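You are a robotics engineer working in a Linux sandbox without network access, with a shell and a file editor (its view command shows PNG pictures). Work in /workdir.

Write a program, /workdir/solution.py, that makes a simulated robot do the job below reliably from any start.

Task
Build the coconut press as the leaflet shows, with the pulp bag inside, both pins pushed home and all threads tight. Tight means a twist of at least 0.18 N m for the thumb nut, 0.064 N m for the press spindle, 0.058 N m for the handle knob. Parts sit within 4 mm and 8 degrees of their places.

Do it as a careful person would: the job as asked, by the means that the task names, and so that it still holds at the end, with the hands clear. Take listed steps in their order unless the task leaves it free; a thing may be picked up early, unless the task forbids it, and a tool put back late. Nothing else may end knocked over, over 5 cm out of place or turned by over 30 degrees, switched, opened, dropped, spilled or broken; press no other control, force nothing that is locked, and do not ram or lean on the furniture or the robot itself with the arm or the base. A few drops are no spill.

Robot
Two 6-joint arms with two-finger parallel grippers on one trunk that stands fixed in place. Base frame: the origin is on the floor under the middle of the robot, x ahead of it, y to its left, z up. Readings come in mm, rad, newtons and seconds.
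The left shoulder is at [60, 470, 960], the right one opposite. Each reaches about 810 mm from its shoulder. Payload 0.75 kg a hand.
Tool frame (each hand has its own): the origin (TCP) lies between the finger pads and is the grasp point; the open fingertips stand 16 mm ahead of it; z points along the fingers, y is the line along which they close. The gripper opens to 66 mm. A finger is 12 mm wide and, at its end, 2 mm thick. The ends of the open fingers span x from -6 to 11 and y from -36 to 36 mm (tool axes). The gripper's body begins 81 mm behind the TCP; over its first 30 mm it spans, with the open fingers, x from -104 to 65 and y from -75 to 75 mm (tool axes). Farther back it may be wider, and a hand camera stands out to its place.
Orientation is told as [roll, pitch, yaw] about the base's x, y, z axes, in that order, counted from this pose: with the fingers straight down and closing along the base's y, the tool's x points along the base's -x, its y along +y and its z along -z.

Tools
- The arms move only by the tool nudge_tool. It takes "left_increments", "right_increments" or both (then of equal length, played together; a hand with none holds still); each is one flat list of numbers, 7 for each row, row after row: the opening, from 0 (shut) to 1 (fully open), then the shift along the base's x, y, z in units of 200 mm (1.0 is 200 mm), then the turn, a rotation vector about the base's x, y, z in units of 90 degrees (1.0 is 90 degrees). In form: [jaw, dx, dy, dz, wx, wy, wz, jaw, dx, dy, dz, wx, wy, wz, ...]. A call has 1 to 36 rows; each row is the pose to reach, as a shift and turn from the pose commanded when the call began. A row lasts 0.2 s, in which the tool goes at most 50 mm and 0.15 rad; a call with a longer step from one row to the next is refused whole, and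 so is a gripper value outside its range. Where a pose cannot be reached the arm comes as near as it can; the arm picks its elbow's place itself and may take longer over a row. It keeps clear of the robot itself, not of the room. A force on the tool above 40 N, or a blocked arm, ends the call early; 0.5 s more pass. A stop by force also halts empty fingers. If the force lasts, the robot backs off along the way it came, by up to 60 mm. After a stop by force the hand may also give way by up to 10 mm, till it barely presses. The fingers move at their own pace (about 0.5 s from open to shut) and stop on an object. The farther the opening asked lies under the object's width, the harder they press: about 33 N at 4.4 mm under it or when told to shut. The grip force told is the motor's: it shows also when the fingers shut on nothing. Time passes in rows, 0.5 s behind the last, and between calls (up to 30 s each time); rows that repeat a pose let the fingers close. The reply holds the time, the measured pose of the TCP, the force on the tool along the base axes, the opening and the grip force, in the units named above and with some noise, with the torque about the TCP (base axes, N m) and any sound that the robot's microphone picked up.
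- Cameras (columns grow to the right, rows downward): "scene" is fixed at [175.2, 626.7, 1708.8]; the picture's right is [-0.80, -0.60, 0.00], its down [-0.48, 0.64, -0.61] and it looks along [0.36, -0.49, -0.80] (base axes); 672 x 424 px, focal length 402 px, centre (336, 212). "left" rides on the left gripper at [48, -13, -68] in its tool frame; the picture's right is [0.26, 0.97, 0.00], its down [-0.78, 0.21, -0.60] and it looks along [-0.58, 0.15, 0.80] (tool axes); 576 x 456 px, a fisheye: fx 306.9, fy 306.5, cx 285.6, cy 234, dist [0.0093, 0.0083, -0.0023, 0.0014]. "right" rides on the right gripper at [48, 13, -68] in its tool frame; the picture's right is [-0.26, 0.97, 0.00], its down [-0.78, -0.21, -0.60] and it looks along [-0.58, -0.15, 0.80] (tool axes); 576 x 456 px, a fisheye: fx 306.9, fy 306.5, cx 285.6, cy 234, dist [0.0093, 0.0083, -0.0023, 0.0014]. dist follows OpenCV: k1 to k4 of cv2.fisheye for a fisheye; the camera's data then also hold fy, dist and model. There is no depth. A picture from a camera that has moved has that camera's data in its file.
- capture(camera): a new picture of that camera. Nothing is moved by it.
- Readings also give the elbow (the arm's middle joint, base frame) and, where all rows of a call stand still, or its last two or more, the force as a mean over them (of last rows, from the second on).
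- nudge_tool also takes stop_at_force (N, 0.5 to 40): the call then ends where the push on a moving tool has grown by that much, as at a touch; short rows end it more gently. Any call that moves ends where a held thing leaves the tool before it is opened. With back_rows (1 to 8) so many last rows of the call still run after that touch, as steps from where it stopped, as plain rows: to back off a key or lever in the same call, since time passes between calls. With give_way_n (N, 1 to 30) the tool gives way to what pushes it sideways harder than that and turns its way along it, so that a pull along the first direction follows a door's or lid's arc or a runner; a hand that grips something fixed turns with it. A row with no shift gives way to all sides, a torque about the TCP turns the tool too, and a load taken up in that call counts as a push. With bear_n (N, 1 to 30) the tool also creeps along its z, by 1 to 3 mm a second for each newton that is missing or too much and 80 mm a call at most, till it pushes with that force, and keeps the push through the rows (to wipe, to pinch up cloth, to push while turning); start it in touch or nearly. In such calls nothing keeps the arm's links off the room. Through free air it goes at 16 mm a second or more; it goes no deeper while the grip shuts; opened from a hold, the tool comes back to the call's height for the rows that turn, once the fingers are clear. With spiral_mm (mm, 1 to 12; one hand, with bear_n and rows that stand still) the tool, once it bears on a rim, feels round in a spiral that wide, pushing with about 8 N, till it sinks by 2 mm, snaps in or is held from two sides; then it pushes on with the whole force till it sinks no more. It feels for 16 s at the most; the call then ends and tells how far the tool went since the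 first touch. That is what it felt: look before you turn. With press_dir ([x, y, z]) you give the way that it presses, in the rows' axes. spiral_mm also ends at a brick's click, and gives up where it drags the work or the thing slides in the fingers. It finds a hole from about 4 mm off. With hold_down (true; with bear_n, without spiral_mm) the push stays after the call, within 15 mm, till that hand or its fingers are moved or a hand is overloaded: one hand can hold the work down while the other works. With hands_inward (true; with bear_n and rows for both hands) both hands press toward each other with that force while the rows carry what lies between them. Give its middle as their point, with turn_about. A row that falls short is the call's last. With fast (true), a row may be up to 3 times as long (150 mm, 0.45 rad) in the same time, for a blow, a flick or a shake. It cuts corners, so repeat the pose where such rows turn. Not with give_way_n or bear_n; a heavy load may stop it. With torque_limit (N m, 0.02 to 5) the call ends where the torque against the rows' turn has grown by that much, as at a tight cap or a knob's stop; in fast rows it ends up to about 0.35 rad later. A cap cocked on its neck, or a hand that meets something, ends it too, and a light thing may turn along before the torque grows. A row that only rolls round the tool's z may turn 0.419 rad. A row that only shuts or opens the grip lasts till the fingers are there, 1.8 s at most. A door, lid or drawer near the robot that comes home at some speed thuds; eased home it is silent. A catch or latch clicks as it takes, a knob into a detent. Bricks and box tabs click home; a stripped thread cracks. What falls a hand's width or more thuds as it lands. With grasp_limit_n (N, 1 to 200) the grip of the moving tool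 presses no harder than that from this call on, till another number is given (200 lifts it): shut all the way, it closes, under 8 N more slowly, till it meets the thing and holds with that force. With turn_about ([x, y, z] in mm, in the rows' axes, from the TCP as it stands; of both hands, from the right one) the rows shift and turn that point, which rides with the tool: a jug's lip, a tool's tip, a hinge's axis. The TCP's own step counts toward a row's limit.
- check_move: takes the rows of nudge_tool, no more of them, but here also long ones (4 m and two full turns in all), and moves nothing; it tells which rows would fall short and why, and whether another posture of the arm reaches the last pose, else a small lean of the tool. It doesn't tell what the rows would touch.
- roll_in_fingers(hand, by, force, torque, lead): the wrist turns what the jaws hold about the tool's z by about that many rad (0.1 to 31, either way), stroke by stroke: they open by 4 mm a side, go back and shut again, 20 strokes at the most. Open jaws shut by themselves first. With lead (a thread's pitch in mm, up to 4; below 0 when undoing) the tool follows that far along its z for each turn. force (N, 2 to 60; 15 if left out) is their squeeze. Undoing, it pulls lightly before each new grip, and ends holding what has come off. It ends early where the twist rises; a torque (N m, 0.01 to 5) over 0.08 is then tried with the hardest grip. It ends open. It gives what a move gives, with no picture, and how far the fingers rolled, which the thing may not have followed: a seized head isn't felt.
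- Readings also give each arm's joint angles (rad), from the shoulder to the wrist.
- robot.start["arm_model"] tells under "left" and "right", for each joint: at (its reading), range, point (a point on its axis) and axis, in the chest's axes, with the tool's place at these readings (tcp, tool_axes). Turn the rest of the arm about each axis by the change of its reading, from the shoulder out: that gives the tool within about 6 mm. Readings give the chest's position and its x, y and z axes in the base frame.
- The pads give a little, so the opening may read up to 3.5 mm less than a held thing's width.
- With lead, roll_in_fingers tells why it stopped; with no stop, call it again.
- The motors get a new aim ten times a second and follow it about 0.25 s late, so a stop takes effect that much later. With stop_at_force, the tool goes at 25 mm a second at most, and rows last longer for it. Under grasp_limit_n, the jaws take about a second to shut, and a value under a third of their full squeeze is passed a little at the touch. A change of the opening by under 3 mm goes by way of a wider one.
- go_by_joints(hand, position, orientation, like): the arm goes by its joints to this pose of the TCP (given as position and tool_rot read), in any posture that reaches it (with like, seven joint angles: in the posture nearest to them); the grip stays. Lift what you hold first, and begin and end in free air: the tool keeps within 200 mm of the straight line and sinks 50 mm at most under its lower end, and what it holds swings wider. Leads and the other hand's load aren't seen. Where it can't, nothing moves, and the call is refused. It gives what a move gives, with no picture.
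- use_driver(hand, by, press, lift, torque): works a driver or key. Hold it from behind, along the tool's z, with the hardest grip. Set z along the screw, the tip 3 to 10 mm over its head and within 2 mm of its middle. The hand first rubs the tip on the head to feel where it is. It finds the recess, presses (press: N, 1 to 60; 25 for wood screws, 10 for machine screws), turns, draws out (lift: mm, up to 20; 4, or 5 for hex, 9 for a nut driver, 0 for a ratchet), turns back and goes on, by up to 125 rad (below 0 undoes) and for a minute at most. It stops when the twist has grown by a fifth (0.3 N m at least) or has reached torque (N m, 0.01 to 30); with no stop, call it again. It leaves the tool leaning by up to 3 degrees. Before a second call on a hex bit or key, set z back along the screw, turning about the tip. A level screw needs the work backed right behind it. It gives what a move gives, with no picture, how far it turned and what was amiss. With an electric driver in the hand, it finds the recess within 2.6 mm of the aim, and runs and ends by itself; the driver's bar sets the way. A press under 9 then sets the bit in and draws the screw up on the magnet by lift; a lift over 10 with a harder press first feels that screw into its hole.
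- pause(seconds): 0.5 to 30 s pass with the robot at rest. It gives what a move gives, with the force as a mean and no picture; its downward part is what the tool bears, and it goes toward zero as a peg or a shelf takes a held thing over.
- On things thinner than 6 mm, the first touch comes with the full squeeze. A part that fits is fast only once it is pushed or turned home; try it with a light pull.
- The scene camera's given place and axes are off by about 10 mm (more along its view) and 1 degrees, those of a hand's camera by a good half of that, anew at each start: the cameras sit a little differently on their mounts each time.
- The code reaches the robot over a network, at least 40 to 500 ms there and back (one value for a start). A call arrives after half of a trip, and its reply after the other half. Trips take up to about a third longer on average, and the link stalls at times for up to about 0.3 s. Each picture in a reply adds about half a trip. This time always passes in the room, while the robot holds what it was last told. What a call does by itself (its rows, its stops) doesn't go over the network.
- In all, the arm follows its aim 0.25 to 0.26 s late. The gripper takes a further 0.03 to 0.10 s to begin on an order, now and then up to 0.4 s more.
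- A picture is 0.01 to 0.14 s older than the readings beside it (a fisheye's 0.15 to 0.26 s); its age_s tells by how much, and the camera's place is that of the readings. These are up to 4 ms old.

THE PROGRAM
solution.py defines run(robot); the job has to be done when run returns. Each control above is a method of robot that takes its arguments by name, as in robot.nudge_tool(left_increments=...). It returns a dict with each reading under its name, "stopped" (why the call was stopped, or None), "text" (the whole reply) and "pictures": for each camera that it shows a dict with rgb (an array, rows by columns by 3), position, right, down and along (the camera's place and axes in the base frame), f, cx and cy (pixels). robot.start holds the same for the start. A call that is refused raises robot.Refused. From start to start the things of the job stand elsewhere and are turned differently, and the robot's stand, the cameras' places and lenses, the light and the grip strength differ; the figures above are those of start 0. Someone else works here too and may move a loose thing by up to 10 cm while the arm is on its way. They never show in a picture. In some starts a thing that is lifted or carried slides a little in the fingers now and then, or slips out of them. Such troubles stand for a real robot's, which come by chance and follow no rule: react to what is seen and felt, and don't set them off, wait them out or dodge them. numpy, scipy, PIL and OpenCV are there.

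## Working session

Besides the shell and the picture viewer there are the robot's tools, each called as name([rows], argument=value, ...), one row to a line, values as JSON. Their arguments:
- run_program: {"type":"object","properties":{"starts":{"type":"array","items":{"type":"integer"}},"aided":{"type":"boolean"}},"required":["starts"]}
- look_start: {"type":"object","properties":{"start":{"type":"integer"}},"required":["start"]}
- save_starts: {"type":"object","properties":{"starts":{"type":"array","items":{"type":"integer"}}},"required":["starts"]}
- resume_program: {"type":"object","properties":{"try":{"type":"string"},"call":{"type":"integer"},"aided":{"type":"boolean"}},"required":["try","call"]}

Start 0 reads:
t: 0.0
left_position: [268.5, 110.1, 1070.3]
left_tool_rot: [0.012, 0.007, -0.002]
left_contact_force: [-0.2, -0.1, -0.4]
left_moment: [-0.02, -0.03, -0.02]
left_width: 65.9
left_gripper_force: 0.0
left_joint angles: [1.045, 0.208, 0.0, 1.265, 0.0, 1.682, 1.044]
left_elbow: [120.0, 366.0, 1240.9]
right_position: [310.8, -169.4, 1086.1]
right_tool_rot: [-0.009, 0.005, 0.0]
right_contact_force: [-0.2, -0.1, 0.4]
right_moment: [0.01, 0.01, 0.01]
right_width: 65.9
right_gripper_force: 0.1
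right_joint angles: [0.876, 0.122, 0.0, 1.33, -0.002, 1.7, 0.874]
right_elbow: [121.0, -396.0, 1250.0]
chest position: [0.1, 0.1, 960.2]
chest axes: [[1.0, 0.0, 0.0], [0.0, 1.0, 0.0], [0.0, 0.0, 1.0]]
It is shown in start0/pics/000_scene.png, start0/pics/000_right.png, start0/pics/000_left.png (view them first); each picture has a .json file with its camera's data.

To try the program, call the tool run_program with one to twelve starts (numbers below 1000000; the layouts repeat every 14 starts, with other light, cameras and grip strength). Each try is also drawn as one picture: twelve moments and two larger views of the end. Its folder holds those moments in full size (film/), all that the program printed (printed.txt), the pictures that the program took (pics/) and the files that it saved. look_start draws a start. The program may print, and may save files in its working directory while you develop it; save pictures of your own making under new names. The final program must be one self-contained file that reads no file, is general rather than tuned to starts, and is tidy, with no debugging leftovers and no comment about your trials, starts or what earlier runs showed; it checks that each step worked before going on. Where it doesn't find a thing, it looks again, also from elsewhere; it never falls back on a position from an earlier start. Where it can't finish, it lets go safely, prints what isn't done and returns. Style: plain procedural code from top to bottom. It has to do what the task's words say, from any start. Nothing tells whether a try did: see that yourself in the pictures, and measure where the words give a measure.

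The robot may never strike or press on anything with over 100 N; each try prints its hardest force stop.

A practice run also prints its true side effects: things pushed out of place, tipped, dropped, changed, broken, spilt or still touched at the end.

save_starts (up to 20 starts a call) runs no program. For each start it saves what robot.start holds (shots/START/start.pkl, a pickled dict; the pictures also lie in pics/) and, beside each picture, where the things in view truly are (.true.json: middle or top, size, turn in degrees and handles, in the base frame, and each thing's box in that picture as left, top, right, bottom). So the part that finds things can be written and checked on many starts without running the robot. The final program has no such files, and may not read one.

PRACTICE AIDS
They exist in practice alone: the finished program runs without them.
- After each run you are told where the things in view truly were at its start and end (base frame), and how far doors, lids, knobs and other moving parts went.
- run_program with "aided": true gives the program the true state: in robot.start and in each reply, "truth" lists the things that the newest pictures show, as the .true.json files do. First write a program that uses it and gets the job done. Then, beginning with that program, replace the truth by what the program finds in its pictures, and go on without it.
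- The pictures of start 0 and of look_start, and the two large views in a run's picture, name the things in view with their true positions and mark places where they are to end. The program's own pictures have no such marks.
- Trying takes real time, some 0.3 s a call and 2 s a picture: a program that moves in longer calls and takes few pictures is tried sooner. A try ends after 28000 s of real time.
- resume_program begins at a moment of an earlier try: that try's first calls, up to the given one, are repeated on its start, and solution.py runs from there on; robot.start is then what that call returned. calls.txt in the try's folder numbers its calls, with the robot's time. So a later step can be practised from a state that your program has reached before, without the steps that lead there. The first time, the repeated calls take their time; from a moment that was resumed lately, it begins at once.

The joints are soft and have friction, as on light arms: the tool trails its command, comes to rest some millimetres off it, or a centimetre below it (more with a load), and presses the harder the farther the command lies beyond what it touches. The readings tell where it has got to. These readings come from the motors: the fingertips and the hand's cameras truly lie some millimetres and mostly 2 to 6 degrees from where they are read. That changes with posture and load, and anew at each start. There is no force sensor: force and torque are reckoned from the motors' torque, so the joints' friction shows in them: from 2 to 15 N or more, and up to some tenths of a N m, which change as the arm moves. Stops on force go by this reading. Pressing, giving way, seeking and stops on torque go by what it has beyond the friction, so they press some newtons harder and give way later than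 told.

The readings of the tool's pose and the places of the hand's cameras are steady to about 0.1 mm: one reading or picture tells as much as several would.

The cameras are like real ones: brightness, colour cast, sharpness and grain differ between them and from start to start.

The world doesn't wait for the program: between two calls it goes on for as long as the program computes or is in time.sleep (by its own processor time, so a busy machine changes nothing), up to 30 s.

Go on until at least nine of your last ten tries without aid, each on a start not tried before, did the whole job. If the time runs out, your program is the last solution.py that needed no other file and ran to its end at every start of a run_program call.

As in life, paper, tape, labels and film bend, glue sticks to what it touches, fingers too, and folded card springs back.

```bash
cd /workdir; ls -laR . | head -50; for f in start0/pics/*.json; do echo $f; cat $f; echo; done; nproc; free -g; python3 -c "import cv2, numpy, scipy; print(cv2.__version__, numpy.__version__, scipy.__version__)"; pip list 2>/dev/null
```

```text
.:
total 16
drwxr-xr-x  4 agent agent 4096 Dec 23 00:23 .
drwxr-xr-x 22 root  root  4096 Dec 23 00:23 ..
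drwxr-xr-x  2 agent agent 4096 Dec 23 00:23 pics
drwxr-xr-x  3 agent agent 4096 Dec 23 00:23 start0

./pics:
total 8
drwxr-xr-x 2 agent agent 4096 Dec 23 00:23 .
drwxr-xr-x 4 agent agent 4096 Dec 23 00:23 ..

./start0:
total 12
drwxr-xr-x 3 agent agent 4096 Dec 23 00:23 .
drwxr-xr-x 4 agent agent 4096 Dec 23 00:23 ..
drwxr-xr-x 2 agent agent 4096 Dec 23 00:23 pics

./start0/pics:
total 1092
drwxr-xr-x 2 agent agent   4096 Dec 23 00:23 .
drwxr-xr-x 3 agent agent   4096 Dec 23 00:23 ..
-rw-r--r-- 1 agent agent    270 Jan  1  1970 000_left.json
-rw-r--r-- 1 agent agent 354932 Jan  1  1970 000_left.png
-rw-r--r-- 1 agent agent    274 Jan  1  1970 000_right.json
-rw-r--r-- 1 agent agent 318168 Jan  1  1970 000_right.png
-rw-r--r-- 1 agent agent    196 Jan  1  1970 000_scene.json
-rw-r--r-- 1 agent agent 421561 Jan  1  1970 000_scene.png
start0/pics/000_left.json
{"position": [221.7, 97.6, 1138.9], "right": [-0.2548, 0.9669, 0.0141], "down": [0.7802, 0.197, 0.5937], "along": [0.5713, 0.1622, -0.8046], "f": 306.9, "cx": 285.6, "cy": 234.0, "fy": 306.5, "dist": [0.0093, 0.0083, -0.0023, 0.0014], "model": "fisheye", "age_s": 0.178}
start0/pics/000_right.json
{"position": [263.6, -157.6, 1154.1], "right": [0.2552, 0.9668, -0.0106], "down": [0.7795, -0.1993, 0.5938], "along": [0.572, -0.1598, -0.8045], "f": 306.9, "cx": 285.6, "cy": 234.0, "fy": 306.5, "dist": [0.0093, 0.0083, -0.0023, 0.0014], "model": "fisheye", "age_s": 0.227}
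start0/pics/000_scene.json
{"position": [175.2, 626.7, 1708.8], "right": [-0.801, -0.5987, 0.0], "down": [-0.4763, 0.6372, -0.6059], "along": [0.3628, -0.4853, -0.7955], "f": 401.6, "cx": 336.0, "cy": 212.0, "age_s": 0.126}
2
               total        used        free      shared  buff/cache   available
Mem:               3           0           3           0           0           3
Swap:              0           0           0
4.12.0 2.3.5 1.16.1
```

View /workdir/start0/pics/000_scene.png

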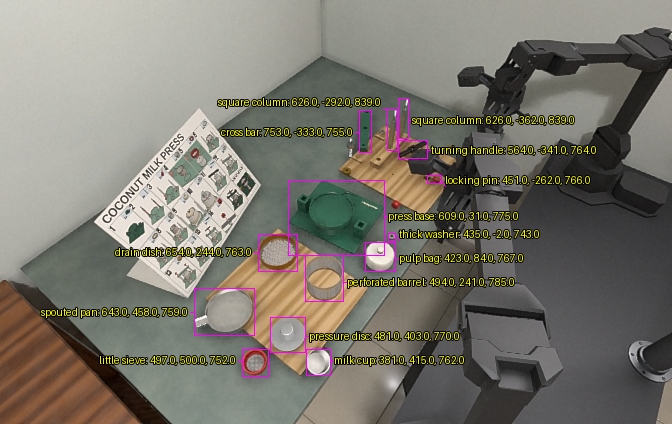

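View /workdir/start0/pics/000_right.png

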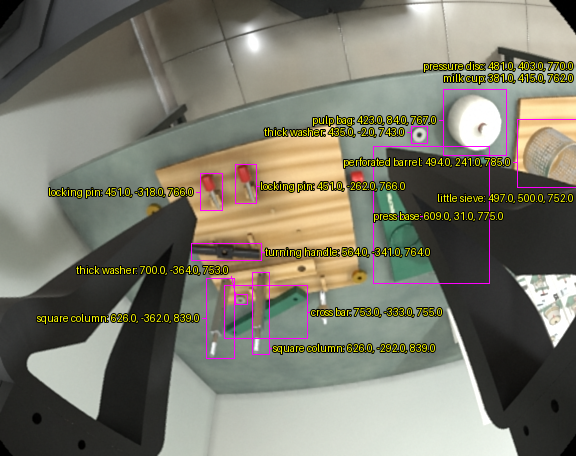

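View /workdir/start0/pics/000_left.png

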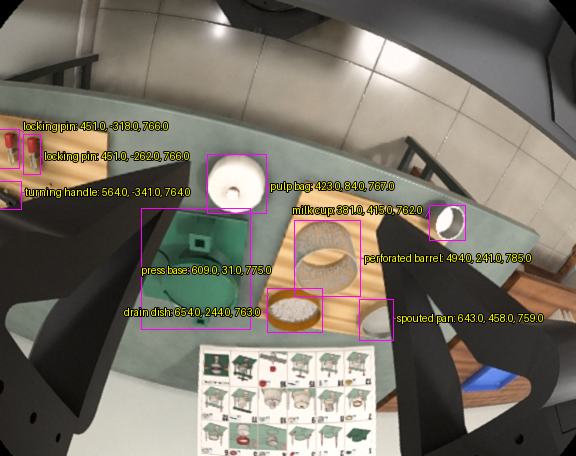

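save_starts(starts=[0,1,2,3,4,5,6,7,8,9,10,11,12,13])

```text
shots/0: start.pkl, pics/000_scene.true.json, pics/000_right.true.json, pics/000_left.true.json
shots/1: start.pkl, pics/000_scene.true.json, pics/000_right.true.json, pics/000_left.true.json
shots/2: start.pkl, pics/000_scene.true.json, pics/000_right.true.json, pics/000_left.true.json
shots/3: start.pkl, pics/000_scene.true.json, pics/000_right.true.json, pics/000_left.true.json
shots/4: start.pkl, pics/000_scene.true.json, pics/000_right.true.json, pics/000_left.true.json
shots/5: start.pkl, pics/000_scene.true.json, pics/000_right.true.json, pics/000_left.true.json
shots/6: start.pkl, pics/000_scene.true.json, pics/000_right.true.json, pics/000_left.true.json
shots/7: start.pkl, pics/000_scene.true.json, pics/000_right.true.json, pics/000_left.true.json
shots/8: start.pkl, pics/000_scene.true.json, pics/000_right.true.json, pics/000_left.true.json
shots/9: start.pkl, pics/000_scene.true.json, pics/000_right.true.json, pics/000_left.true.json
shots/10: start.pkl, pics/000_scene.true.json, pics/000_right.true.json, pics/000_left.true.json
shots/11: start.pkl, pics/000_scene.true.json, pics/000_right.true.json, pics/000_left.true.json
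shots/12: start.pkl, pics/000_scene.true.json, pics/000_right.true.json, pics/000_left.true.json
shots/13: start.pkl, pics/000_scene.true.json, pics/000_right.true.json, pics/000_left.true.json
```

```bash
cd /workdir; ls -R shots/0; cat shots/0/pics/000_scene.true.json; echo; cat shots/0/pics/000_right.true.json; echo; python3 -c "
import pickle
d=pickle.load(open('shots/0/start.pkl','rb'))
for k,v in d.items():
    if k=='pictures':
        for c,p in v.items(): print(c,{a:(b if a!='rgb' else b.shape) for a,b in p.items()})
    else: print(k,repr(v))
"
```

```text
shots/0:
pics
start.pkl

shots/0/pics:
000_left.json
000_left.png
000_left.true.json
000_right.json
000_right.png
000_right.true.json
000_scene.json
000_scene.png
000_scene.true.json
{"time_s": 0.0, "things": [{"name": "press base", "centre": [609.0, 31.0, 775.0], "size": [224.0, 198.0, 71.0], "yaw": 7.0, "tilt": 0, "foot_top_z": [740.0, 811.0], "box": [288, 180, 384, 255]}, {"name": "square column", "centre": [626.0, -292.0, 839.0], "size": [14.0, 14.0, 179.0], "yaw": -90.0, "tilt": 0, "foot_top_z": [750.0, 929.0], "box": [387, 109, 397, 150]}, {"name": "locking pin", "centre": [451.0, -262.0, 766.0], "size": [16.0, 16.0, 61.0], "yaw": -90.0, "tilt": 90, "foot_top_z": [758.0, 774.0], "box": [427, 175, 441, 183]}, {"name": "thick washer", "centre": [700.0, -364.0, 753.0], "size": [21.0, 22.0, 6.0], "yaw": -147.0, "tilt": 0, "foot_top_z": [750.0, 756.0]}, {"name": "square column", "centre": [626.0, -362.0, 839.0], "size": [14.0, 14.0, 179.0], "yaw": -90.0, "tilt": 0, "foot_top_z": [750.0, 929.0], "box": [398, 98, 408, 138]}, {"name": "locking pin", "centre": [451.0, -318.0, 766.0], "size": [16.0, 16.0, 61.0], "yaw": -90.0, "tilt": 90, "foot_top_z": [758.0, 774.0]}, {"name": "thick washer", "centre": [435.0,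 -2.0, 743.0], "size": [21.0, 22.0, 6.0], "yaw": 174.0, "tilt": 0, "foot_top_z": [740.0, 746.0], "box": [388, 233, 395, 240]}, {"name": "milk cup", "centre": [381.0, 415.0, 762.0], "size": [53.0, 54.0, 32.0], "yaw": -155.0, "tilt": 18, "foot_top_z": [736.0, 788.0], "box": [306, 349, 330, 375]}, {"name": "little sieve", "centre": [497.0, 500.0, 752.0], "size": [56.0, 56.0, 25.0], "yaw": 132.0, "tilt": 0, "foot_top_z": [740.0, 765.0], "box": [242, 349, 268, 376]}, {"name": "spouted pan", "centre": [643.0, 458.0, 759.0], "size": [116.0, 144.0, 18.0], "yaw": 151.0, "tilt": 0, "foot_top_z": [750.0, 768.0], "box": [194, 288, 254, 335]}, {"name": "drain dish", "centre": [654.0, 244.0, 763.0], "size": [105.0, 105.0, 26.0], "yaw": -90.0, "tilt": 0, "foot_top_z": [750.0, 776.0], "box": [258, 234, 297, 271]}, {"name": "perforated barrel", "centre": [494.0, 241.0, 785.0], "size": [93.0, 94.0, 70.0], "yaw": 2.0, "tilt": 0, "foot_top_z": [750.0, 820.0], "box": [305, 255, 343, 301]}, {"name": "pulp bag", "centre": [423.0, 84.0, 767.0], "size": [79.0, 79.0, 55.0], "yaw": -179.0, "tilt": 0, "foot_top_z": [740.0, 795.0], "box": [365, 242, 395, 271]}, {"name": "pressure disc", "centre": [481.0, 403.0, 770.0], "size": [82.0, 84.0, 40.0], "yaw": -90.0, "tilt": 0, "foot_top_z": [750.0, 790.0], "box": [270, 317, 305, 352]}, {"name": "cross bar", "centre": [753.0, -333.0, 755.0], "size": [222.0, 30.0, 18.0], "yaw": -60.0, "tilt": 5, "foot_top_z": [740.0, 771.0], "box": [359, 110, 371, 152]}, {"name": "turning handle", "centre": [564.0, -341.0, 764.0], "size": [120.0, 24.0, 12.0], "yaw": 71.0, "tilt": 0, "foot_top_z": [758.0, 770.0], "box": [398, 140, 427, 158]}]}
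{"time_s": 0.0, "things": [{"name": "press base", "centre": [609.0, 31.0, 775.0], "size": [224.0, 198.0, 71.0], "yaw": 7.0, "tilt": 0, "foot_top_z": [740.0, 811.0], "box": [373, 146, 489, 283]}, {"name": "square column", "centre": [626.0, -292.0, 839.0], "size": [14.0, 14.0, 179.0], "yaw": -90.0, "tilt": 0, "foot_top_z": [750.0, 929.0], "box": [252, 272, 269, 354]}, {"name": "locking pin", "centre": [451.0, -262.0, 766.0], "size": [16.0, 16.0, 61.0], "yaw": -90.0, "tilt": 90, "foot_top_z": [758.0, 774.0], "box": [235, 164, 256, 203]}, {"name": "thick washer", "centre": [700.0, -364.0, 753.0], "size": [21.0, 22.0, 6.0], "yaw": -147.0, "tilt": 0, "foot_top_z": [750.0, 756.0], "box": [235, 294, 247, 304]}, {"name": "square column", "centre": [626.0, -362.0, 839.0], "size": [14.0, 14.0, 179.0], "yaw": -90.0, "tilt": 0, "foot_top_z": [750.0, 929.0], "box": [206, 278, 234, 358]}, {"name": "locking pin", "centre": [451.0, -318.0, 766.0], "size": [16.0, 16.0, 61.0], "yaw": -90.0, "tilt": 90, "foot_top_z": [758.0, 774.0], "box": [200, 173, 222, 210]}, {"name": "thick washer", "centre": [435.0, -2.0, 743.0], "size": [21.0, 22.0, 6.0], "yaw": 174.0, "tilt": 0, "foot_top_z": [740.0, 746.0], "box": [411, 126, 427, 143]}, {"name": "milk cup", "centre": [381.0, 415.0, 762.0], "size": [53.0, 54.0, 32.0], "yaw": -155.0, "tilt": 18, "foot_top_z": [736.0, 788.0], "box": [594, 61, 629, 113]}, {"name": "little sieve", "centre": [497.0, 500.0, 752.0], "size": [56.0, 56.0, 25.0], "yaw": 132.0, "tilt": 0, "foot_top_z": [740.0, 765.0], "box": [612, 125, 638, 162]}, {"name": "spouted pan", "centre": [643.0, 458.0, 759.0], "size": [116.0, 144.0, 18.0], "yaw": 151.0, "tilt": 0, "foot_top_z": [750.0, 768.0]}, {"name": "drain dish", "centre": [654.0, 244.0, 763.0], "size": [105.0, 105.0, 26.0], "yaw":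 -90.0, "tilt": 0, "foot_top_z": [750.0, 776.0]}, {"name": "perforated barrel", "centre": [494.0, 241.0, 785.0], "size": [93.0, 94.0, 70.0], "yaw": 2.0, "tilt": 0, "foot_top_z": [750.0, 820.0], "box": [517, 119, 590, 187]}, {"name": "pulp bag", "centre": [423.0, 84.0, 767.0], "size": [79.0, 79.0, 55.0], "yaw": -179.0, "tilt": 0, "foot_top_z": [740.0, 795.0], "box": [443, 89, 506, 155]}, {"name": "pressure disc", "centre": [481.0, 403.0, 770.0], "size": [82.0, 84.0, 40.0], "yaw": -90.0, "tilt": 0, "foot_top_z": [750.0, 790.0], "box": [579, 108, 621, 167]}, {"name": "cross bar", "centre": [753.0, -333.0, 755.0], "size": [222.0, 30.0, 18.0], "yaw": -60.0, "tilt": 5, "foot_top_z": [740.0, 771.0], "box": [224, 285, 307, 338]}, {"name": "turning handle", "centre": [564.0, -341.0, 764.0], "size": [120.0, 24.0, 12.0], "yaw": 71.0, "tilt": 0, "foot_top_z": [758.0, 770.0], "box": [191, 243, 261, 260]}]}
stopped None
text 't: 0.0\nleft_position: [268.5, 110.1, 1070.3]\nleft_tool_rot: [0.012, 0.007, -0.002]\nleft_contact_force: [-0.2, -0.1, -0.4]\nleft_moment: [-0.02, -0.03, -0.02]\nleft_width: 65.9\nleft_gripper_force: 0.0\nleft_joint angles: [1.045, 0.208, 0.0, 1.265, 0.0, 1.682, 1.044]\nleft_elbow: [120.0, 366.0, 1240.9]\nright_position: [310.8, -169.4, 1086.1]\nright_tool_rot: [-0.009, 0.005, 0.0]\nright_contact_force: [-0.2, -0.1, 0.4]\nright_moment: [0.01, 0.01, 0.01]\nright_width: 65.9\nright_gripper_force: 0.1\nright_joint angles: [0.876, 0.122, 0.0, 1.33, -0.002, 1.7, 0.874]\nright_elbow: [121.0, -396.0, 1250.0]\nchest position: [0.1, 0.1, 960.2]\nchest axes: [[1.0, 0.0, 0.0], [0.0, 1.0, 0.0], [0.0, 0.0, 1.0]]'
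t 0.0
left_position [268.5, 110.1, 1070.3]
left_tool_rot [0.012, 0.007, -0.002]
left_contact_force [-0.2, -0.1, -0.4]
left_moment [-0.02, -0.03, -0.02]
left_width 65.9
left_gripper_force 0.0
left_joint angles [1.045, 0.208, 0.0, 1.265, 0.0, 1.682, 1.044]
left_elbow [120.0, 366.0, 1240.9]
right_position [310.8, -169.4, 1086.1]
right_tool_rot [-0.009, 0.005, 0.0]
right_contact_force [-0.2, -0.1, 0.4]
right_moment [0.01, 0.01, 0.01]
right_width 65.9
right_gripper_force 0.1
right_joint angles [0.876, 0.122, 0.0, 1.33, -0.002, 1.7, 0.874]
right_elbow [121.0, -396.0, 1250.0]
chest position [0.1, 0.1, 960.2]
chest axes [[1.0, 0.0, 0.0], [0.0, 1.0, 0.0], [0.0, 0.0, 1.0]]
scene {'position': array([ 175.2,  626.7, 1708.8]), 'right': array([-0.801 , -0.5987,  0.    ]), 'down': array([-0.4763,  0.6372, -0.6059]), 'along': array([ 0.3628, -0.4853, -0.7955]), 'f': 401.6, 'cx': 336.0, 'cy': 212.0, 'age_s': 0.126, 'rgb': (424, 672, 3)}
right {'position': array([ 263.6, -157.6, 1154.1]), 'right': array([ 0.2552,  0.9668, -0.0106]), 'down': array([ 0.7795, -0.1993,  0.5938]), 'along': array([ 0.572 , -0.1598, -0.8045]), 'f': 306.9, 'cx': 285.6, 'cy': 234.0, 'fy': 306.5, 'dist': array([ 0.0093,  0.0083, -0.0023,  0.0014]), 'model': 'fisheye', 'age_s': 0.227, 'rgb': (456, 576, 3)}
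left {'position': array([ 221.7,   97.6, 1138.9]), 'right': array([-0.2548,  0.9669,  0.0141]), 'down': array([0.7802, 0.197 , 0.5937]), 'along': array([ 0.5713,  0.1622, -0.8046]), 'f': 306.9, 'cx': 285.6, 'cy': 234.0, 'fy': 306.5, 'dist': array([ 0.0093,  0.0083, -0.0023,  0.0014]), 'model': 'fisheye', 'age_s': 0.178, 'rgb': (456, 576, 3)}
arm_model {'left': {'at': [1.04598, 0.20822, 0.0, 1.26571, -0.00017, 1.68215, 1.04318], 'range': [[-3.05433, 3.05433], [-1.81514, 1.22173], [0.0, 0.0], [0.03491, 3.10669], [-3.05433, 3.05433], [-1.8326, 2.19911], [-3.05433, 3.05433]], 'point': [[60.0, 470.0, -48.1], [60.0, 470.0, 0.0], [60.0, 470.0, 0.0], [120.3, 365.9, 281.2], [220.0, 193.6, 300.5], [269.9, 107.5, 310.2], [269.1, 108.8, 205.5]], 'axis': [[0.0, 0.0, -1.0], [0.8654, 0.5011, 0.0], [0.0, 0.0, 0.0], [0.8654, 0.5011, 0.0], [-0.4987, 0.8614, -0.0966], [0.8654, 0.5011, 0.0001], [0.0072, -0.0127, 0.9999]], 'slides': [False, False, False, False, False, False, False], 'tcp': [268.5, 110.0, 110.5], 'tool_axes': [[-1.0, 0.0019, 0.0064], [0.002, 0.9999, 0.0127], [-0.0064, 0.0127, -0.9999]]}, 'right': {'at': [0.87598, 0.12235, 0.0, 1.33029, -0.00122, 1.69978, 0.87511], 'range': [[-3.05433, 3.05433], [-1.81514, 1.22173], [0.0, 0.0], [0.03491, 3.10669], [-3.05433, 3.05433], [-1.8326, 2.19911], [-3.05433, 3.05433]], 'point': [[60.0, -470.0, -48.0], [60.0, -470.0, 0.0], [60.0, -470.0, 0.0], [121.3, -396.5, 290.5], [248.4, -243.9, 314.0], [312.0, -167.6, 325.8], [311.4, -168.6, 221.1]], 'axis': [[0.0, 0.0, 1.0], [-0.7682, 0.6402, 0.0], [0.0, 0.0, 0.0], [-0.7682, 0.6402, 0.0], [0.6357, 0.7629, 0.1177], [-0.7681, 0.6403, -0.0012], [-0.0061, -0.0092, -0.9999]], 'slides': [False, False, False, False, False, False, False], 'tcp': [310.9, -169.4, 126.1], 'tool_axes': [[-1.0, 0.0001, 0.0053],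 [0.0001, 1.0, -0.0092], [-0.0053, -0.0092, -0.9999]]}}
```

```bash
cd /workdir; python3 -c "
import json,pickle
for s in range(14):
    seen={}
    for c in ['scene','right','left']:
        for t in json.load(open(f'shots/{s}/pics/000_{c}.true.json'))['things']:
            seen[(t['name'],tuple(t['centre']))]=t
    d=pickle.load(open(f'shots/{s}/start.pkl','rb'))
    print('---',s,d['left_position'],d['right_position'],d['chest position'],d['pictures']['scene']['position'])
    for k,t in sorted(seen.items()):
        print('  ',t['name'],t['centre'],t['size'],t['yaw'],t['tilt'],t['foot_top_z'],{a:b for a,b in t.items() if a not in ('name','centre','size','yaw','tilt','foot_top_z','box')})
" | sed 's/\.0//g' | head -120
python3 -c "
from PIL import Image
ims=[Image.open(f'/workdir/shots/{s}/pics/000_scene.png') for s in range(14)]
W,H=ims[0].size
for k in range(0,14,6):
    m=Image.new('RGB',(W*2,H*3))
    for i,im in enumerate(ims[k:k+6]): m.paste(im,((i%2)*W,(i//2)*H))
    m.save(f'/workdir/pics/scenes{k}.png')
"
```

```text
--- 0 [268.5, 110.1, 1070.3] [310.8, -169.4, 1086.1] [0.1, 0.1, 960.2] [ 175.2  626.7 1708.8]
   cross bar [753, -333, 755] [222, 30, 18] -60 5 [740, 771] {}
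   drain dish [654, 244, 763] [105, 105, 26] -90 0 [750, 776] {}
   little sieve [497, 500, 752] [56, 56, 25] 132 0 [740, 765] {}
   locking pin [451, -318, 766] [16, 16, 61] -90 90 [758, 774] {}
   locking pin [451, -262, 766] [16, 16, 61] -90 90 [758, 774] {}
   milk cup [381, 415, 762] [53, 54, 32] -155 18 [736, 788] {}
   perforated barrel [494, 241, 785] [93, 94, 70] 2 0 [750, 820] {}
   press base [609, 31, 775] [224, 198, 71] 7 0 [740, 811] {}
   pressure disc [481, 403, 770] [82, 84, 40] -90 0 [750, 790] {}
   pulp bag [423, 84, 767] [79, 79, 55] -179 0 [740, 795] {}
   spouted pan [643, 458, 759] [116, 144, 18] 151 0 [750, 768] {}
   square column [626, -362, 839] [14, 14, 179] -90 0 [750, 929] {}
   square column [626, -292, 839] [14, 14, 179] -90 0 [750, 929] {}
   thick washer [435, -2, 743] [21, 22, 6] 174 0 [740, 746] {}
   thick washer [700, -364, 753] [21, 22, 6] -147 0 [750, 756] {}
   turning handle [564, -341, 764] [120, 24, 12] 71 0 [758, 770] {}
--- 1 [339, 102.8, 1028.5] [366.3, -202.8, 1035.5] [-0.1, -0.1, 960] [  59.7  815.3 1982.3]
   cross bar [680, -151, 755] [222, 30, 18] -85 25 [740, 769] {}
   drain dish [604, 244, 763] [105, 105, 26] -90 0 [750, 776] {}
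   little sieve [451, 500, 752] [56, 56, 25] -160 0 [740, 765] {}
   locking pin [401, -318, 766] [16, 16, 61] -90 90 [758, 774] {}
   locking pin [401, -262, 766] [16, 16, 61] -90 90 [758, 774] {}
   milk cup [369, 61, 756] [53, 54, 32] -83 0 [740, 772] {}
   perforated barrel [349, 245, 785] [93, 94, 70] -161 0 [750, 820] {}
   press base [516, 42, 775] [224, 198, 71] -90 0 [740, 811] {}
   pressure disc [339, 385, 769] [82, 84, 40] 7 13 [739, 799] {}
   pulp bag [335, -128, 776] [79, 79, 55] 160 15 [736, 815] {}
   spouted pan [600, 409, 759] [116, 144, 18] -106 0 [750, 768] {}
   square column [576, -362, 839] [14, 14, 179] -90 0 [750, 929] {}
   square column [576, -292, 839] [14, 14, 179] -90 0 [750, 929] {}
   thick washer [374, -406, 750] [21, 22, 6] -167 47 [738, 762] {}
   thick washer [387, -299, 753] [21, 22, 6] -89 0 [750, 756] {}
   turning handle [311, -288, 746] [120, 24, 12] 86 0 [740, 752] {}
--- 2 [333.1, 121.5, 1044.8] [357.2, -218.4, 1072.8] [-0, -0, 960] [ 108.9  868.2 1455.7]
   cross bar [446, -425, 753] [222, 30, 18] -176 2 [740, 767] {}
   drain dish [614, 264, 763] [105, 105, 26] -154 0 [750, 776] {}
   little sieve [331, 216, 758] [56, 56, 25] 79 27 [732, 784] {}
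   locking pin [401, -318, 766] [16, 16, 61] -90 90 [758, 774] {}
   locking pin [401, -262, 766] [16, 16, 61] -90 90 [758, 774] {}
   milk cup [329, 419, 761] [53, 54, 32] -155 17 [736, 787] {}
   perforated barrel [445, 214, 785] [93, 94, 70] 123 0 [750, 820] {}
   press base [514, 15, 775] [224, 198, 71] -88 0 [740, 811] {}
   pressure disc [431, 388, 770] [82, 84, 40] -91 0 [750, 790] {}
   pulp bag [340, -14, 767] [79, 79, 55] -152 0 [740, 795] {}
   spouted pan [568, 454, 757] [116, 144, 18] 162 7 [738, 776] {}
   square column [576, -362, 839] [14, 14, 179] -90 0 [750, 929] {}
   square column [576, -292, 839] [14, 14, 179] -90 0 [750, 929] {}
   thick washer [398, -417, 743] [21, 22, 6] -69 1 [740, 746] {}
   thumb nut [690, -286, 747] [27, 28, 14] 54 0 [740, 754] {}
   turning handle [466, -264, 762] [120, 24, 12] 82 2 [754, 770] {}
--- 3 [287.8, 40.6, 1057.7] [383.4, -323.4, 998.4] [0.1, 0, 959.9] [ 461.4  776.4 1607. ]
   cross bar [693, -266, 760] [222, 30, 18] 65 6 [740, 780] {}
   drain dish [605, 248, 763] [105, 105, 26] -89 0 [750, 776] {}
   little sieve [367, 240, 762] [56, 56, 25] -59 0 [750, 775] {}
   locking pin [401, -318, 766] [16, 16, 61] -90 90 [758, 774] {}
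   locking pin [401, -262, 766] [16, 16, 61] -90 90 [758, 774] {}
   milk cup [369, 319, 766] [53, 54, 32] -1 0 [750, 782] {}
   perforated barrel [479, 239, 785] [93, 94, 70] -89 0 [750, 820] {}
   press base [511, 28, 775] [224, 198, 71] -90 0 [740, 811] {}
   pressure disc [382, 482, 766] [82, 84, 40] 61 9 [738, 795] {}
   pulp bag [398, -174, 777] [79, 79, 55] -90 0 [750, 805] {}
   spouted pan [591, 455, 759] [116, 144, 18] -96 0 [750, 768] {}
   square column [576, -362, 839] [14, 14, 179] -90 0 [750, 929] {}
   square column [576, -292, 839] [14, 14, 179] -90 0 [750, 929] {}
   thick washer [624, -394, 753] [21, 22, 6] 145 0 [750, 756] {}
   thick washer [643, -270, 753] [21, 22, 6] 51 0 [750, 756] {}
   turning handle [491, -176, 756] [120, 24, 12] -116 0 [750, 762] {}
--- 4 [343.1, 85.8, 1011] [344.1, -237.7, 1088.2] [-0, -0, 960] [-287.5  714.4 1880.5]
   cross bar [650, -320, 749] [222, 30, 18] 95 0 [740, 758] {}
   drain dish [554, 194, 763] [105, 105, 26] -90 0 [750, 776] {}
   little sieve [283, 64, 752] [56, 56, 25] -45 0 [740, 765] {}
   locking pin [351, -368, 766] [16, 16, 61] -90 90 [758, 774] {}
   locking pin [351, -312, 766] [16, 16, 61] -90 90 [758, 774] {}
   milk cup [281, 238, 762] [53, 54, 32] 0 18 [738, 785] {}
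   perforated barrel [428, 188, 785] [93, 94, 70] -90 0 [750, 820] {}
   press base [526, -8, 775] [224, 198, 71] 95 0 [740, 811] {}
   pressure disc [384, 425, 767] [82, 84, 40] 130 10 [737, 797] {}
   pulp bag [364, -201, 777] [79, 79, 55] -7 0 [750, 805] {}
   spouted pan [517, 361, 759] [116, 144, 18] -2 0 [750, 768] {}
   square column [526, -412, 839] [14, 14, 179] -90 0 [750, 929] {}
   square column [526, -342, 839] [14, 14, 179] -90 0 [750, 929] {}
   thick washer [301, -116, 743] [21, 22, 6] -62 0 [740, 746] {}
   thick washer [434, -337, 753] [21, 22, 6] -33 0 [750, 756] {}
   turning handle [443, -421, 761] [120, 24, 12] 133 27 [750, 772] {}
--- 5 [323.3, 144.7, 1013] [365.1, -203.5, 1038.5] [-0.1, -0, 959.9] [ 340.4  837.3 1513. ]
   cross bar [570, -315, 766] [222, 30, 18] 90 4 [750, 782] {}
   drain dish [554, 244, 763] [105, 105, 26] -90 0 [750, 776] {}
   little sieve [395, 482, 752] [56, 56, 25] 21 0 [740, 765] {}
   locking pin [351, -318, 766] [16, 16, 61] -90 90 [758, 774] {}
   locking pin [351, -262, 766] [16, 16, 61] -90 90 [758, 774] {}
   milk cup [288, 76, 756] [53, 54, 32] -21 0 [740, 772] {}
   perforated barrel [428, 238, 785] [93, 94, 70] -90 0 [750, 820] {}
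   press base [461, 28, 775] [224, 198, 71] -91 0 [740, 811] {}
   pressure disc [349, 347, 770] [82, 84, 40] -81 0 [750, 790] {}
   pulp bag [372, -162, 777] [79, 79, 55] -35 0 [750, 805] {}
   spouted pan [526, 415, 759] [116, 144, 18] -170 0 [750, 768] {}
   square column [526, -362, 839] [14, 14, 179] -90 0 [750, 929] {}
   square column [526, -292, 839] [14, 14, 179] -90 0 [750, 929] {}
   thick washer [488, -262, 753] [21, 22, 6] -33 0 [750, 756] {}
   thick washer [490, -317, 753] [21, 22, 6] 41 0 [750, 756] {}
   turning handle [682, -279, 746] [120, 24, 12] -51 0 [740, 752] {}
--- 6 [281.5, 70.2, 1055.1] [357.7, -217.4, 1065] [-0.2, -0.1, 960] [ 197.4  776.5 1434. ]
   cross bar [659, -367, 761] [222, 30, 18] -171 6 [740, 783] {}
   drain dish [554, 194, 763] [105, 105, 26] -90 0 [750, 776] {}
   little sieve [300, 110, 757] [56, 56, 25] -171 20 [734, 780] {}
   locking pin [351, -368, 766] [16, 16, 61] -90 90 [758, 774] {}
   locking pin [351, -312, 766] [16, 16, 61] -90 90 [758, 774] {}
   milk cup [458, 446, 756] [53, 54, 32] -69 0 [740, 772] {}
   perforated barrel [428, 188, 785] [93, 94, 70] -90 0 [750, 820] {}
   press base [484, -22, 775] [224, 198, 71] -3 0 [740, 811] {}
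   pressure disc [285, 317, 768] [82, 84, 40] -8 12 [739, 797] {}
   pulp bag [448, -198, 777] [79, 79, 55] -130 0 [750, 805] {}
   spouted pan [534, 340, 759] [116, 144, 18] -90 0 [750, 768] {}
   square column [526, -412, 839] [14, 14, 179] -90 0 [750, 929] {}
   square column [526, -342, 839] [14, 14, 179] -90 0 [750, 929] {}
   thick washer [264, -345, 743] [21, 22, 6] -70 0 [740, 746] {}
   thick washer [315, 26, 743] [21, 22, 6] 141 0 [740, 746] {}
   turning handle [337, -484, 753] [120, 24, 12] -82 6 [740, 765] {}
--- 7 [341.8, 92.2, 971.4] [438.9, -344.5, 994.7] [-0, -0.2, 960] [-133.3  773.6 1896.3]
```

View /workdir/pics/scenes0.png

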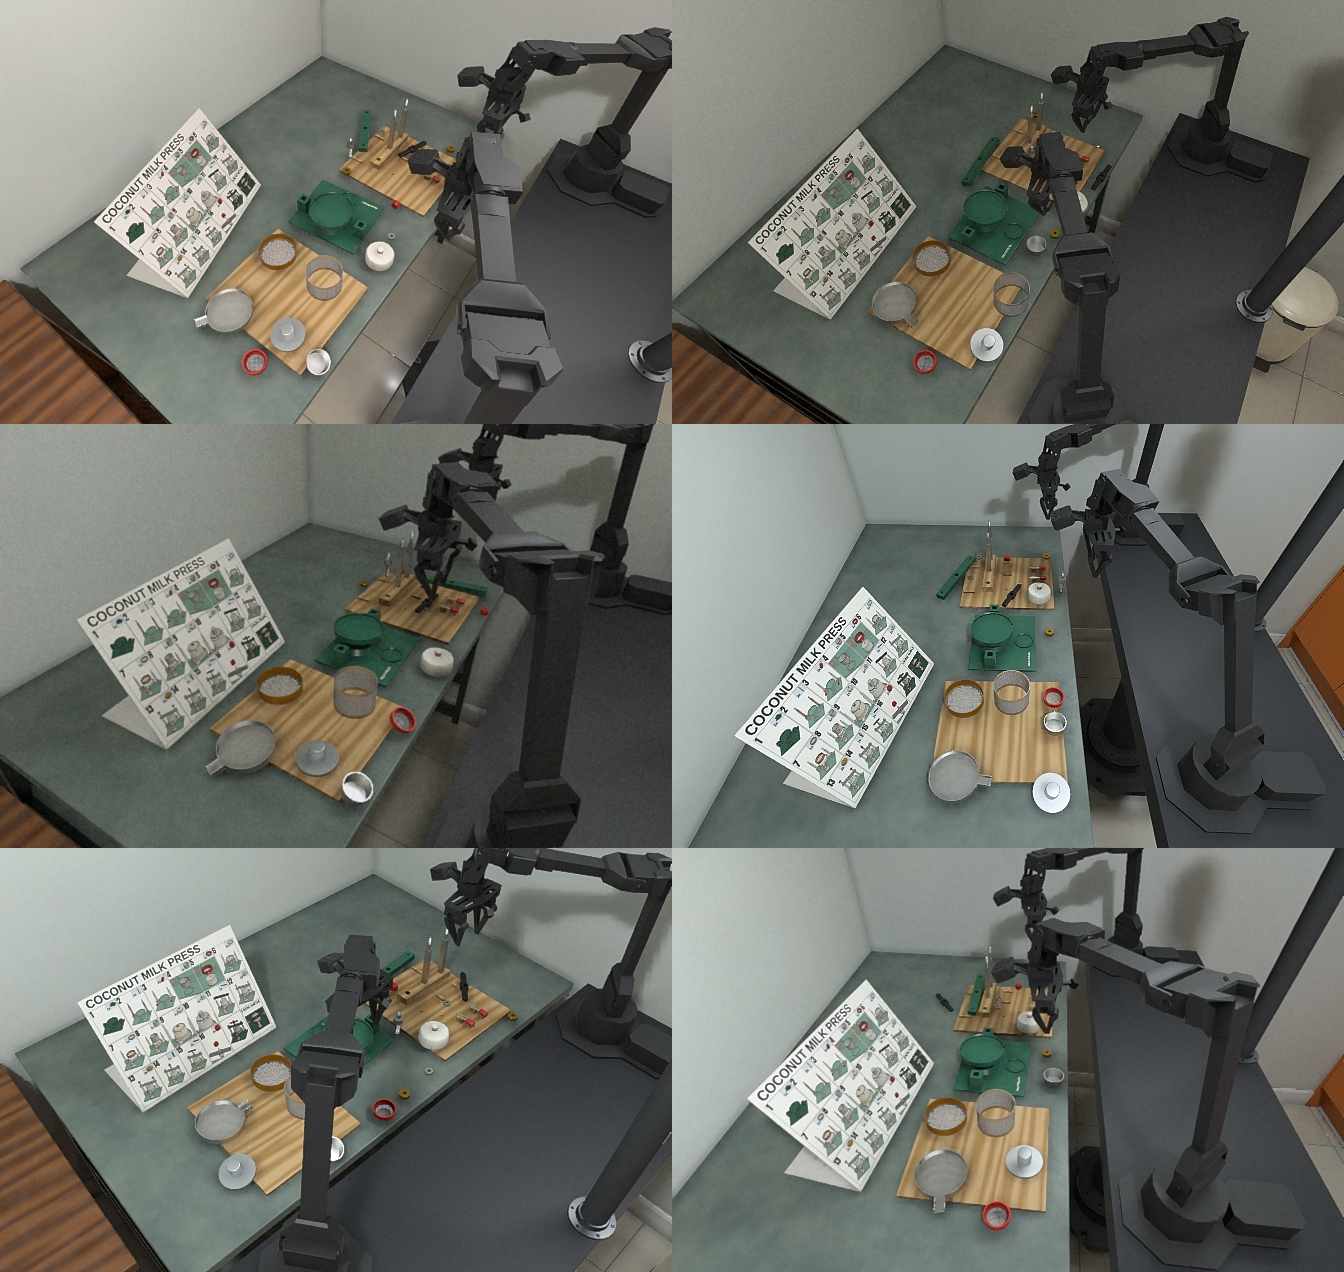

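View /workdir/pics/scenes6.png

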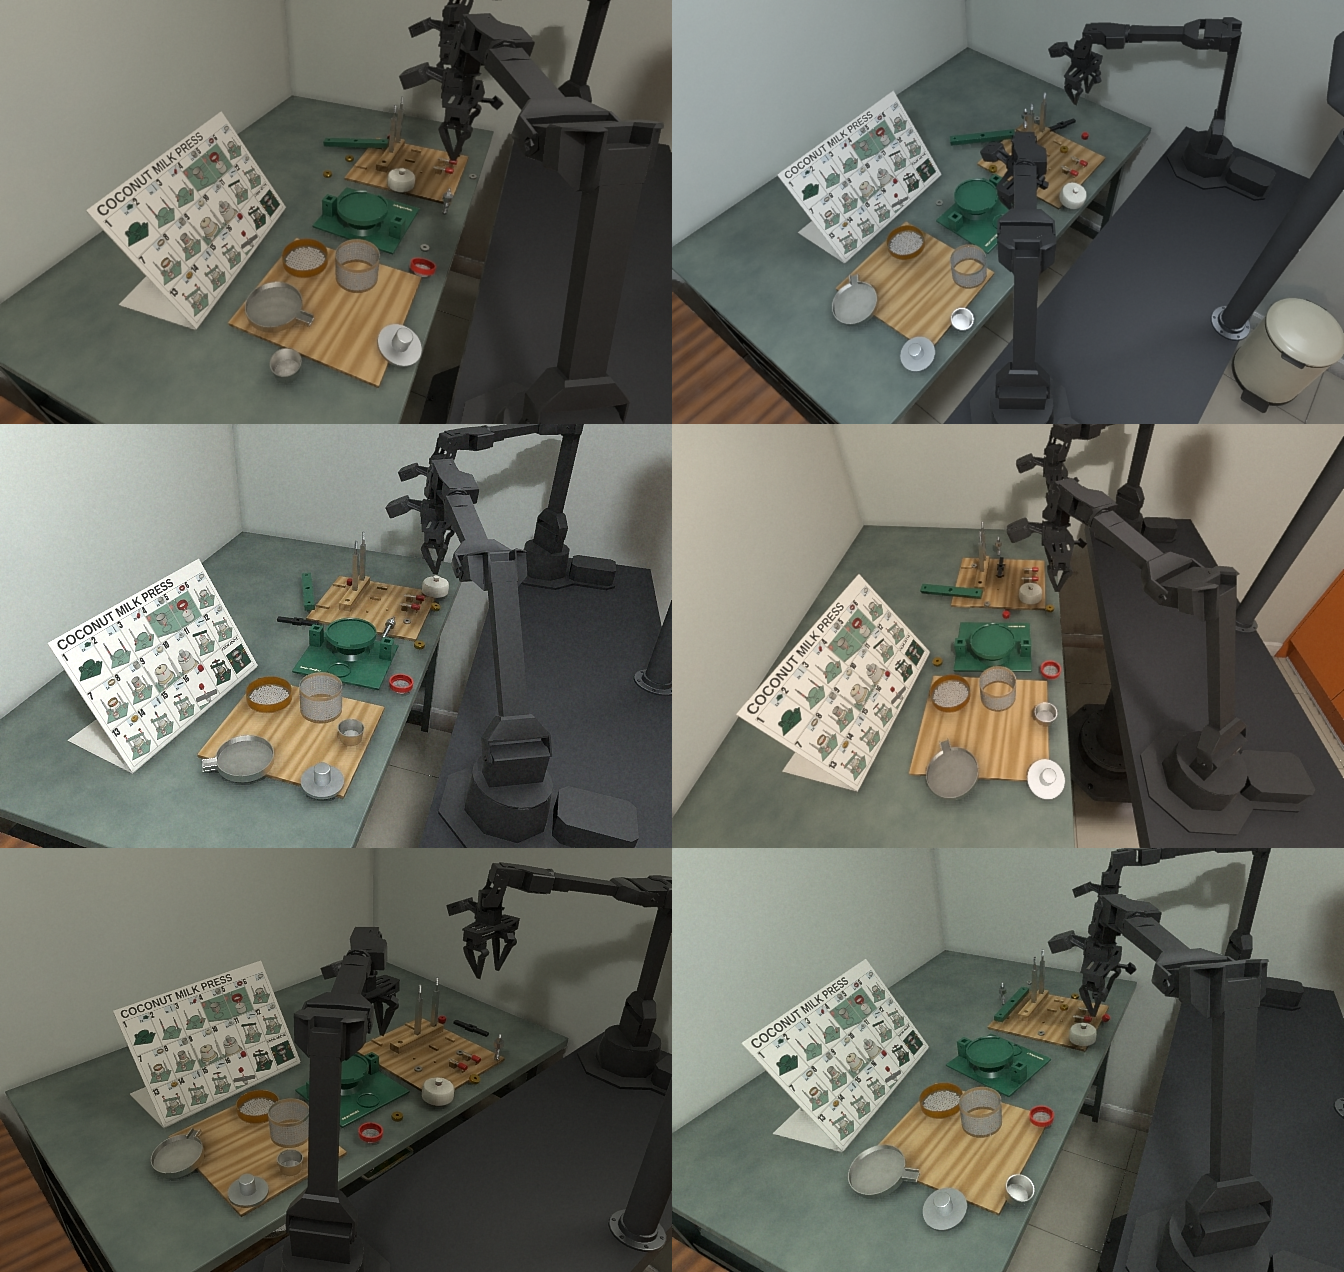

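```bash
cd /workdir; python3 -c "
import json,pickle
for s in range(7,14):
    seen={}
    for c in ['scene','right','left']:
        for t in json.load(open(f'shots/{s}/pics/000_{c}.true.json'))['things']:
            seen[(t['name'],tuple(t['centre']))]=t
    d=pickle.load(open(f'shots/{s}/start.pkl','rb'))
    print('---',s,d['left_position'],d['right_position'],d['chest position'],d['pictures']['scene']['position'])
    print('; '.join(f\"{t['name']} {t['centre']} {t['yaw']} {t['tilt']}\" for k,t in sorted(seen.items())))
" | sed 's/\.0//g'; cat > solution.py <<'E'
import numpy as np
def run(robot):
    print([m for m in dir(robot) if not m.startswith('_')])
    r=robot.go_by_joints(hand='left',position=[560,300,1080],orientation=[0,0,0])
    print(r['text'])
    r=robot.capture(camera='left')
    print(r['text']); print(r.keys())
    r=robot.nudge_tool(left_increments=[1,0.2,0,-0.1,0,0,0, 1,0.4,0,-0.2,0,0,0])
    print(r['text']); print(r.keys(), r['pictures'].keys())
    print(r.get('truth'))
E
```

```text
--- 7 [341.8, 92.2, 971.4] [438.9, -344.5, 994.7] [-0, -0.2, 960] [-133.3  773.6 1896.3]
cross bar [727, -227, 755] -136 4; drain dish [612, 258, 763] -87 0; little sieve [362, 28, 752] -24 0; locking pin [401, -318, 766] -90 90; locking pin [401, -262, 766] -90 90; milk cup [330, 350, 761] 45 16; perforated barrel [409, 224, 785] -96 0; press base [511, 28, 775] -90 0; pressure disc [359, 480, 767] -66 10; pulp bag [331, -176, 775] 62 13; spouted pan [590, 467, 760] 49 10; square column [576, -362, 839] -90 0; square column [576, -292, 839] -90 0; thick washer [644, -433, 743] 124 0; thick washer [651, 78, 743] 94 0; turning handle [550, -448, 752] -109 5
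--- 8 [289.8, 13.9, 1049] [336.3, -249, 1039.4] [-0, 0.1, 960.1] [  97.8 1171.6 1598.6]
cross bar [719, -266, 754] -65 5; drain dish [604, 244, 763] -90 0; little sieve [331, 92, 752] -3 0; locking pin [401, -318, 766] -90 90; locking pin [401, -262, 766] -90 90; milk cup [384, 306, 766] -90 0; perforated barrel [478, 238, 785] -90 0; press base [491, 23, 775] -179 0; pressure disc [396, 441, 770] -54 0; pulp bag [353, -395, 777] 31 0; spouted pan [575, 449, 759] 124 0; square column [576, -362, 839] -90 0; square column [576, -292, 839] -90 0; thick washer [390, -197, 753] 106 0; thumb nut [331, -98, 747] 59 0; turning handle [682, -101, 746] 6 0
--- 9 [342.2, 92.7, 1045.3] [346.1, -235.1, 1057.7] [-0.1, -0.1, 960] [ 431.8  783.3 1553.3]
cross bar [672, -178, 763] 169 19; drain dish [604, 244, 763] -90 0; little sieve [336, 146, 752] 168 0; locking pin [401, -318, 766] -90 90; locking pin [401, -262, 766] -90 90; milk cup [354, 299, 766] -129 0; perforated barrel [478, 238, 785] -90 0; press base [505, 53, 775] 3 0; pressure disc [352, 457, 769] 161 13; pulp bag [398, -174, 777] -90 0; spouted pan [569, 442, 759] 24 0; square column [576, -362, 839] -90 0; square column [576, -292, 839] -90 0; thick washer [543, -130, 753] -179 0; thick washer [614, -345, 753] -163 0; turning handle [511, -327, 764] -90 0
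--- 10 [331.5, 124.6, 1041.4] [296.8, -193.6, 1101] [0.2, -0.1, 960] [-408.   810.2 1632.1]
cross bar [721, -179, 754] 125 24; drain dish [604, 244, 763] -90 0; little sieve [352, 100, 752] 178 0; locking pin [401, -318, 766] -90 90; locking pin [401, -262, 766] -90 90; milk cup [384, 306, 766] -90 0; perforated barrel [478, 238, 785] -90 0; press base [516, 14, 775] -92 0; pressure disc [386, 414, 770] -71 0; pulp bag [347, -124, 777] -100 0; spouted pan [587, 463, 758] 30 8; square column [576, -362, 839] -90 0; square column [576, -292, 839] -90 0; thick washer [444, -327, 753] 120 0; thick washer [465, -180, 753] 62 0; turning handle [520, -469, 746] -175 0
--- 11 [343.3, 86, 1016.8] [416.2, -325.1, 1015.2] [0.1, -0.1, 960.2] [ 192.9  854.5 1434. ]
cross bar [691, -262, 767] -90 0; drain dish [654, 244, 763] -90 0; little sieve [409, 203, 762] 110 0; locking pin [451, -318, 766] -90 90; locking pin [451, -262, 766] -90 90; milk cup [379, 408, 762] -23 17; perforated barrel [535, 261, 785] -174 0; press base [603, 29, 775] -13 0; pressure disc [494, 493, 765] -118 8; pulp bag [420, -166, 777] 15 0; spouted pan [650, 471, 757] -75 8; square column [626, -362, 839] -90 0; square column [626, -292, 839] -90 0; thick washer [544, -147, 753] -13 0; thick washer [717, -474, 743] -19 0; turning handle [458, -461, 746] -68 0
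--- 12 [352.8, 33.4, 992.2] [364.9, -275, 1031.8] [-0.2, 0, 960] [-188.7 1131.9 2119. ]
cross bar [591, -312, 767] -90 0; drain dish [566, 205, 763] -83 0; little sieve [352, 447, 752] -10 0; locking pin [351, -368, 766] -90 90; locking pin [351, -312, 766] -90 90; milk cup [300, 245, 766] -178 0; perforated barrel [428, 188, 785] -90 0; press base [461, -22, 775] -90 0; pressure disc [294, 71, 760] -75 0; pulp bag [323, -481, 773] -51 10; spouted pan [522, 413, 758] -106 10; square column [526, -412, 839] -90 0; square column [526, -342, 839] -90 0; thick washer [427, -513, 743] -23 0; thick washer [484, -521, 743] -70 0; turning handle [685, -260, 746] 50 0
--- 13 [348.9, 62.3, 1010.3] [335, -250.4, 1098.1] [-0.1, 0, 959.8] [ -72.3  595.8 2061.6]
cross bar [672, -274, 749] 104 0; drain dish [554, 194, 763] -90 0; little sieve [310, 71, 752] 44 0; locking pin [351, -368, 766] -90 90; locking pin [351, -312, 766] -90 90; milk cup [306, 266, 766] -83 0; perforated barrel [428, 188, 785] -90 0; press base [519, -39, 775] 0 0; pressure disc [298, 368, 770] 150 0; pulp bag [348, -224, 777] -90 0; spouted pan [554, 371, 759] 103 0; square column [526, -412, 839] -90 0; square column [526, -342, 839] -90 0; thick washer [450, -584, 743] 170 0; thumb nut [305, -54, 747] -119 0; turning handle [602, -459, 754] 7 25
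```

run_program(starts=[0], aided=true)

```text
start 0: the program crashed; ended at 0 s after 1 calls; force stops 0; side effects: none; picture: runs/002_start0/film.png
truly, at the start (base frame, mm): press base middle [609.0, 31.0, 775.0], turned 7.0 degrees; square column middle [626.0, -292.0, 839.0], turned -90.0 degrees; locking pin middle [451.0, -262.0, 766.0], turned -90.0 degrees; thick washer middle [700.0, -364.0, 753.0], turned -147.0 degrees; square column middle [626.0, -362.0, 839.0], turned -90.0 degrees; locking pin middle [451.0, -318.0, 766.0], turned -90.0 degrees; thick washer middle [435.0, -2.0, 743.0], turned 174.0 degrees; milk cup middle [381.0, 415.0, 762.0], turned -155.0 degrees; little sieve middle [497.0, 500.0, 752.0], turned 132.0 degrees; spouted pan middle [643.0, 458.0, 759.0], turned 151.0 degrees; drain dish middle [654.0, 244.0, 763.0], turned -90.0 degrees; perforated barrel middle [494.0, 241.0, 785.0], turned 2.0 degrees; pulp bag middle [423.0, 84.0, 767.0], turned -179.0 degrees; pressure disc middle [481.0, 403.0, 770.0], turned -90.0 degrees; cross bar middle [753.0, -333.0, 755.0], turned -60.0 degrees; turning handle middle [564.0, -341.0, 764.0], turned 71.0 degrees
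truly, at the end (base frame, mm): press base middle [609.0, 31.0, 775.0], turned 7.0 degrees; square column middle [626.0, -292.0, 839.0], turned -90.0 degrees; locking pin middle [451.0, -262.0, 766.0], turned -90.0 degrees; thick washer middle [700.0, -364.0, 753.0], turned -147.0 degrees; square column middle [626.0, -362.0, 839.0], turned -90.0 degrees; locking pin middle [451.0, -318.0, 766.0], turned -90.0 degrees; thick washer middle [435.0, -2.0, 743.0], turned 174.0 degrees; milk cup middle [381.0, 415.0, 762.0], turned -155.0 degrees; little sieve middle [497.0, 500.0, 752.0], turned 132.0 degrees; spouted pan middle [643.0, 458.0, 759.0], turned 151.0 degrees; drain dish middle [654.0, 244.0, 763.0], turned -90.0 degrees; perforated barrel middle [494.0, 241.0, 785.0], turned 2.0 degrees; pulp bag middle [423.0, 84.0, 767.0], turned -179.0 degrees; pressure disc middle [481.0, 403.0, 770.0], turned -90.0 degrees; cross bar middle [753.0, -333.0, 755.0], turned -60.0 degrees; turning handle middle [564.0, -341.0, 764.0], turned 71.0 degrees
['Refused', 'start']
Traceback (most recent call last):
  File "solution.py", line 4, in run
    r=robot.go_by_joints(hand='left',position=[560,300,1080],orientation=[0,0,0])
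Refused: it found no way there; nothing moved
```

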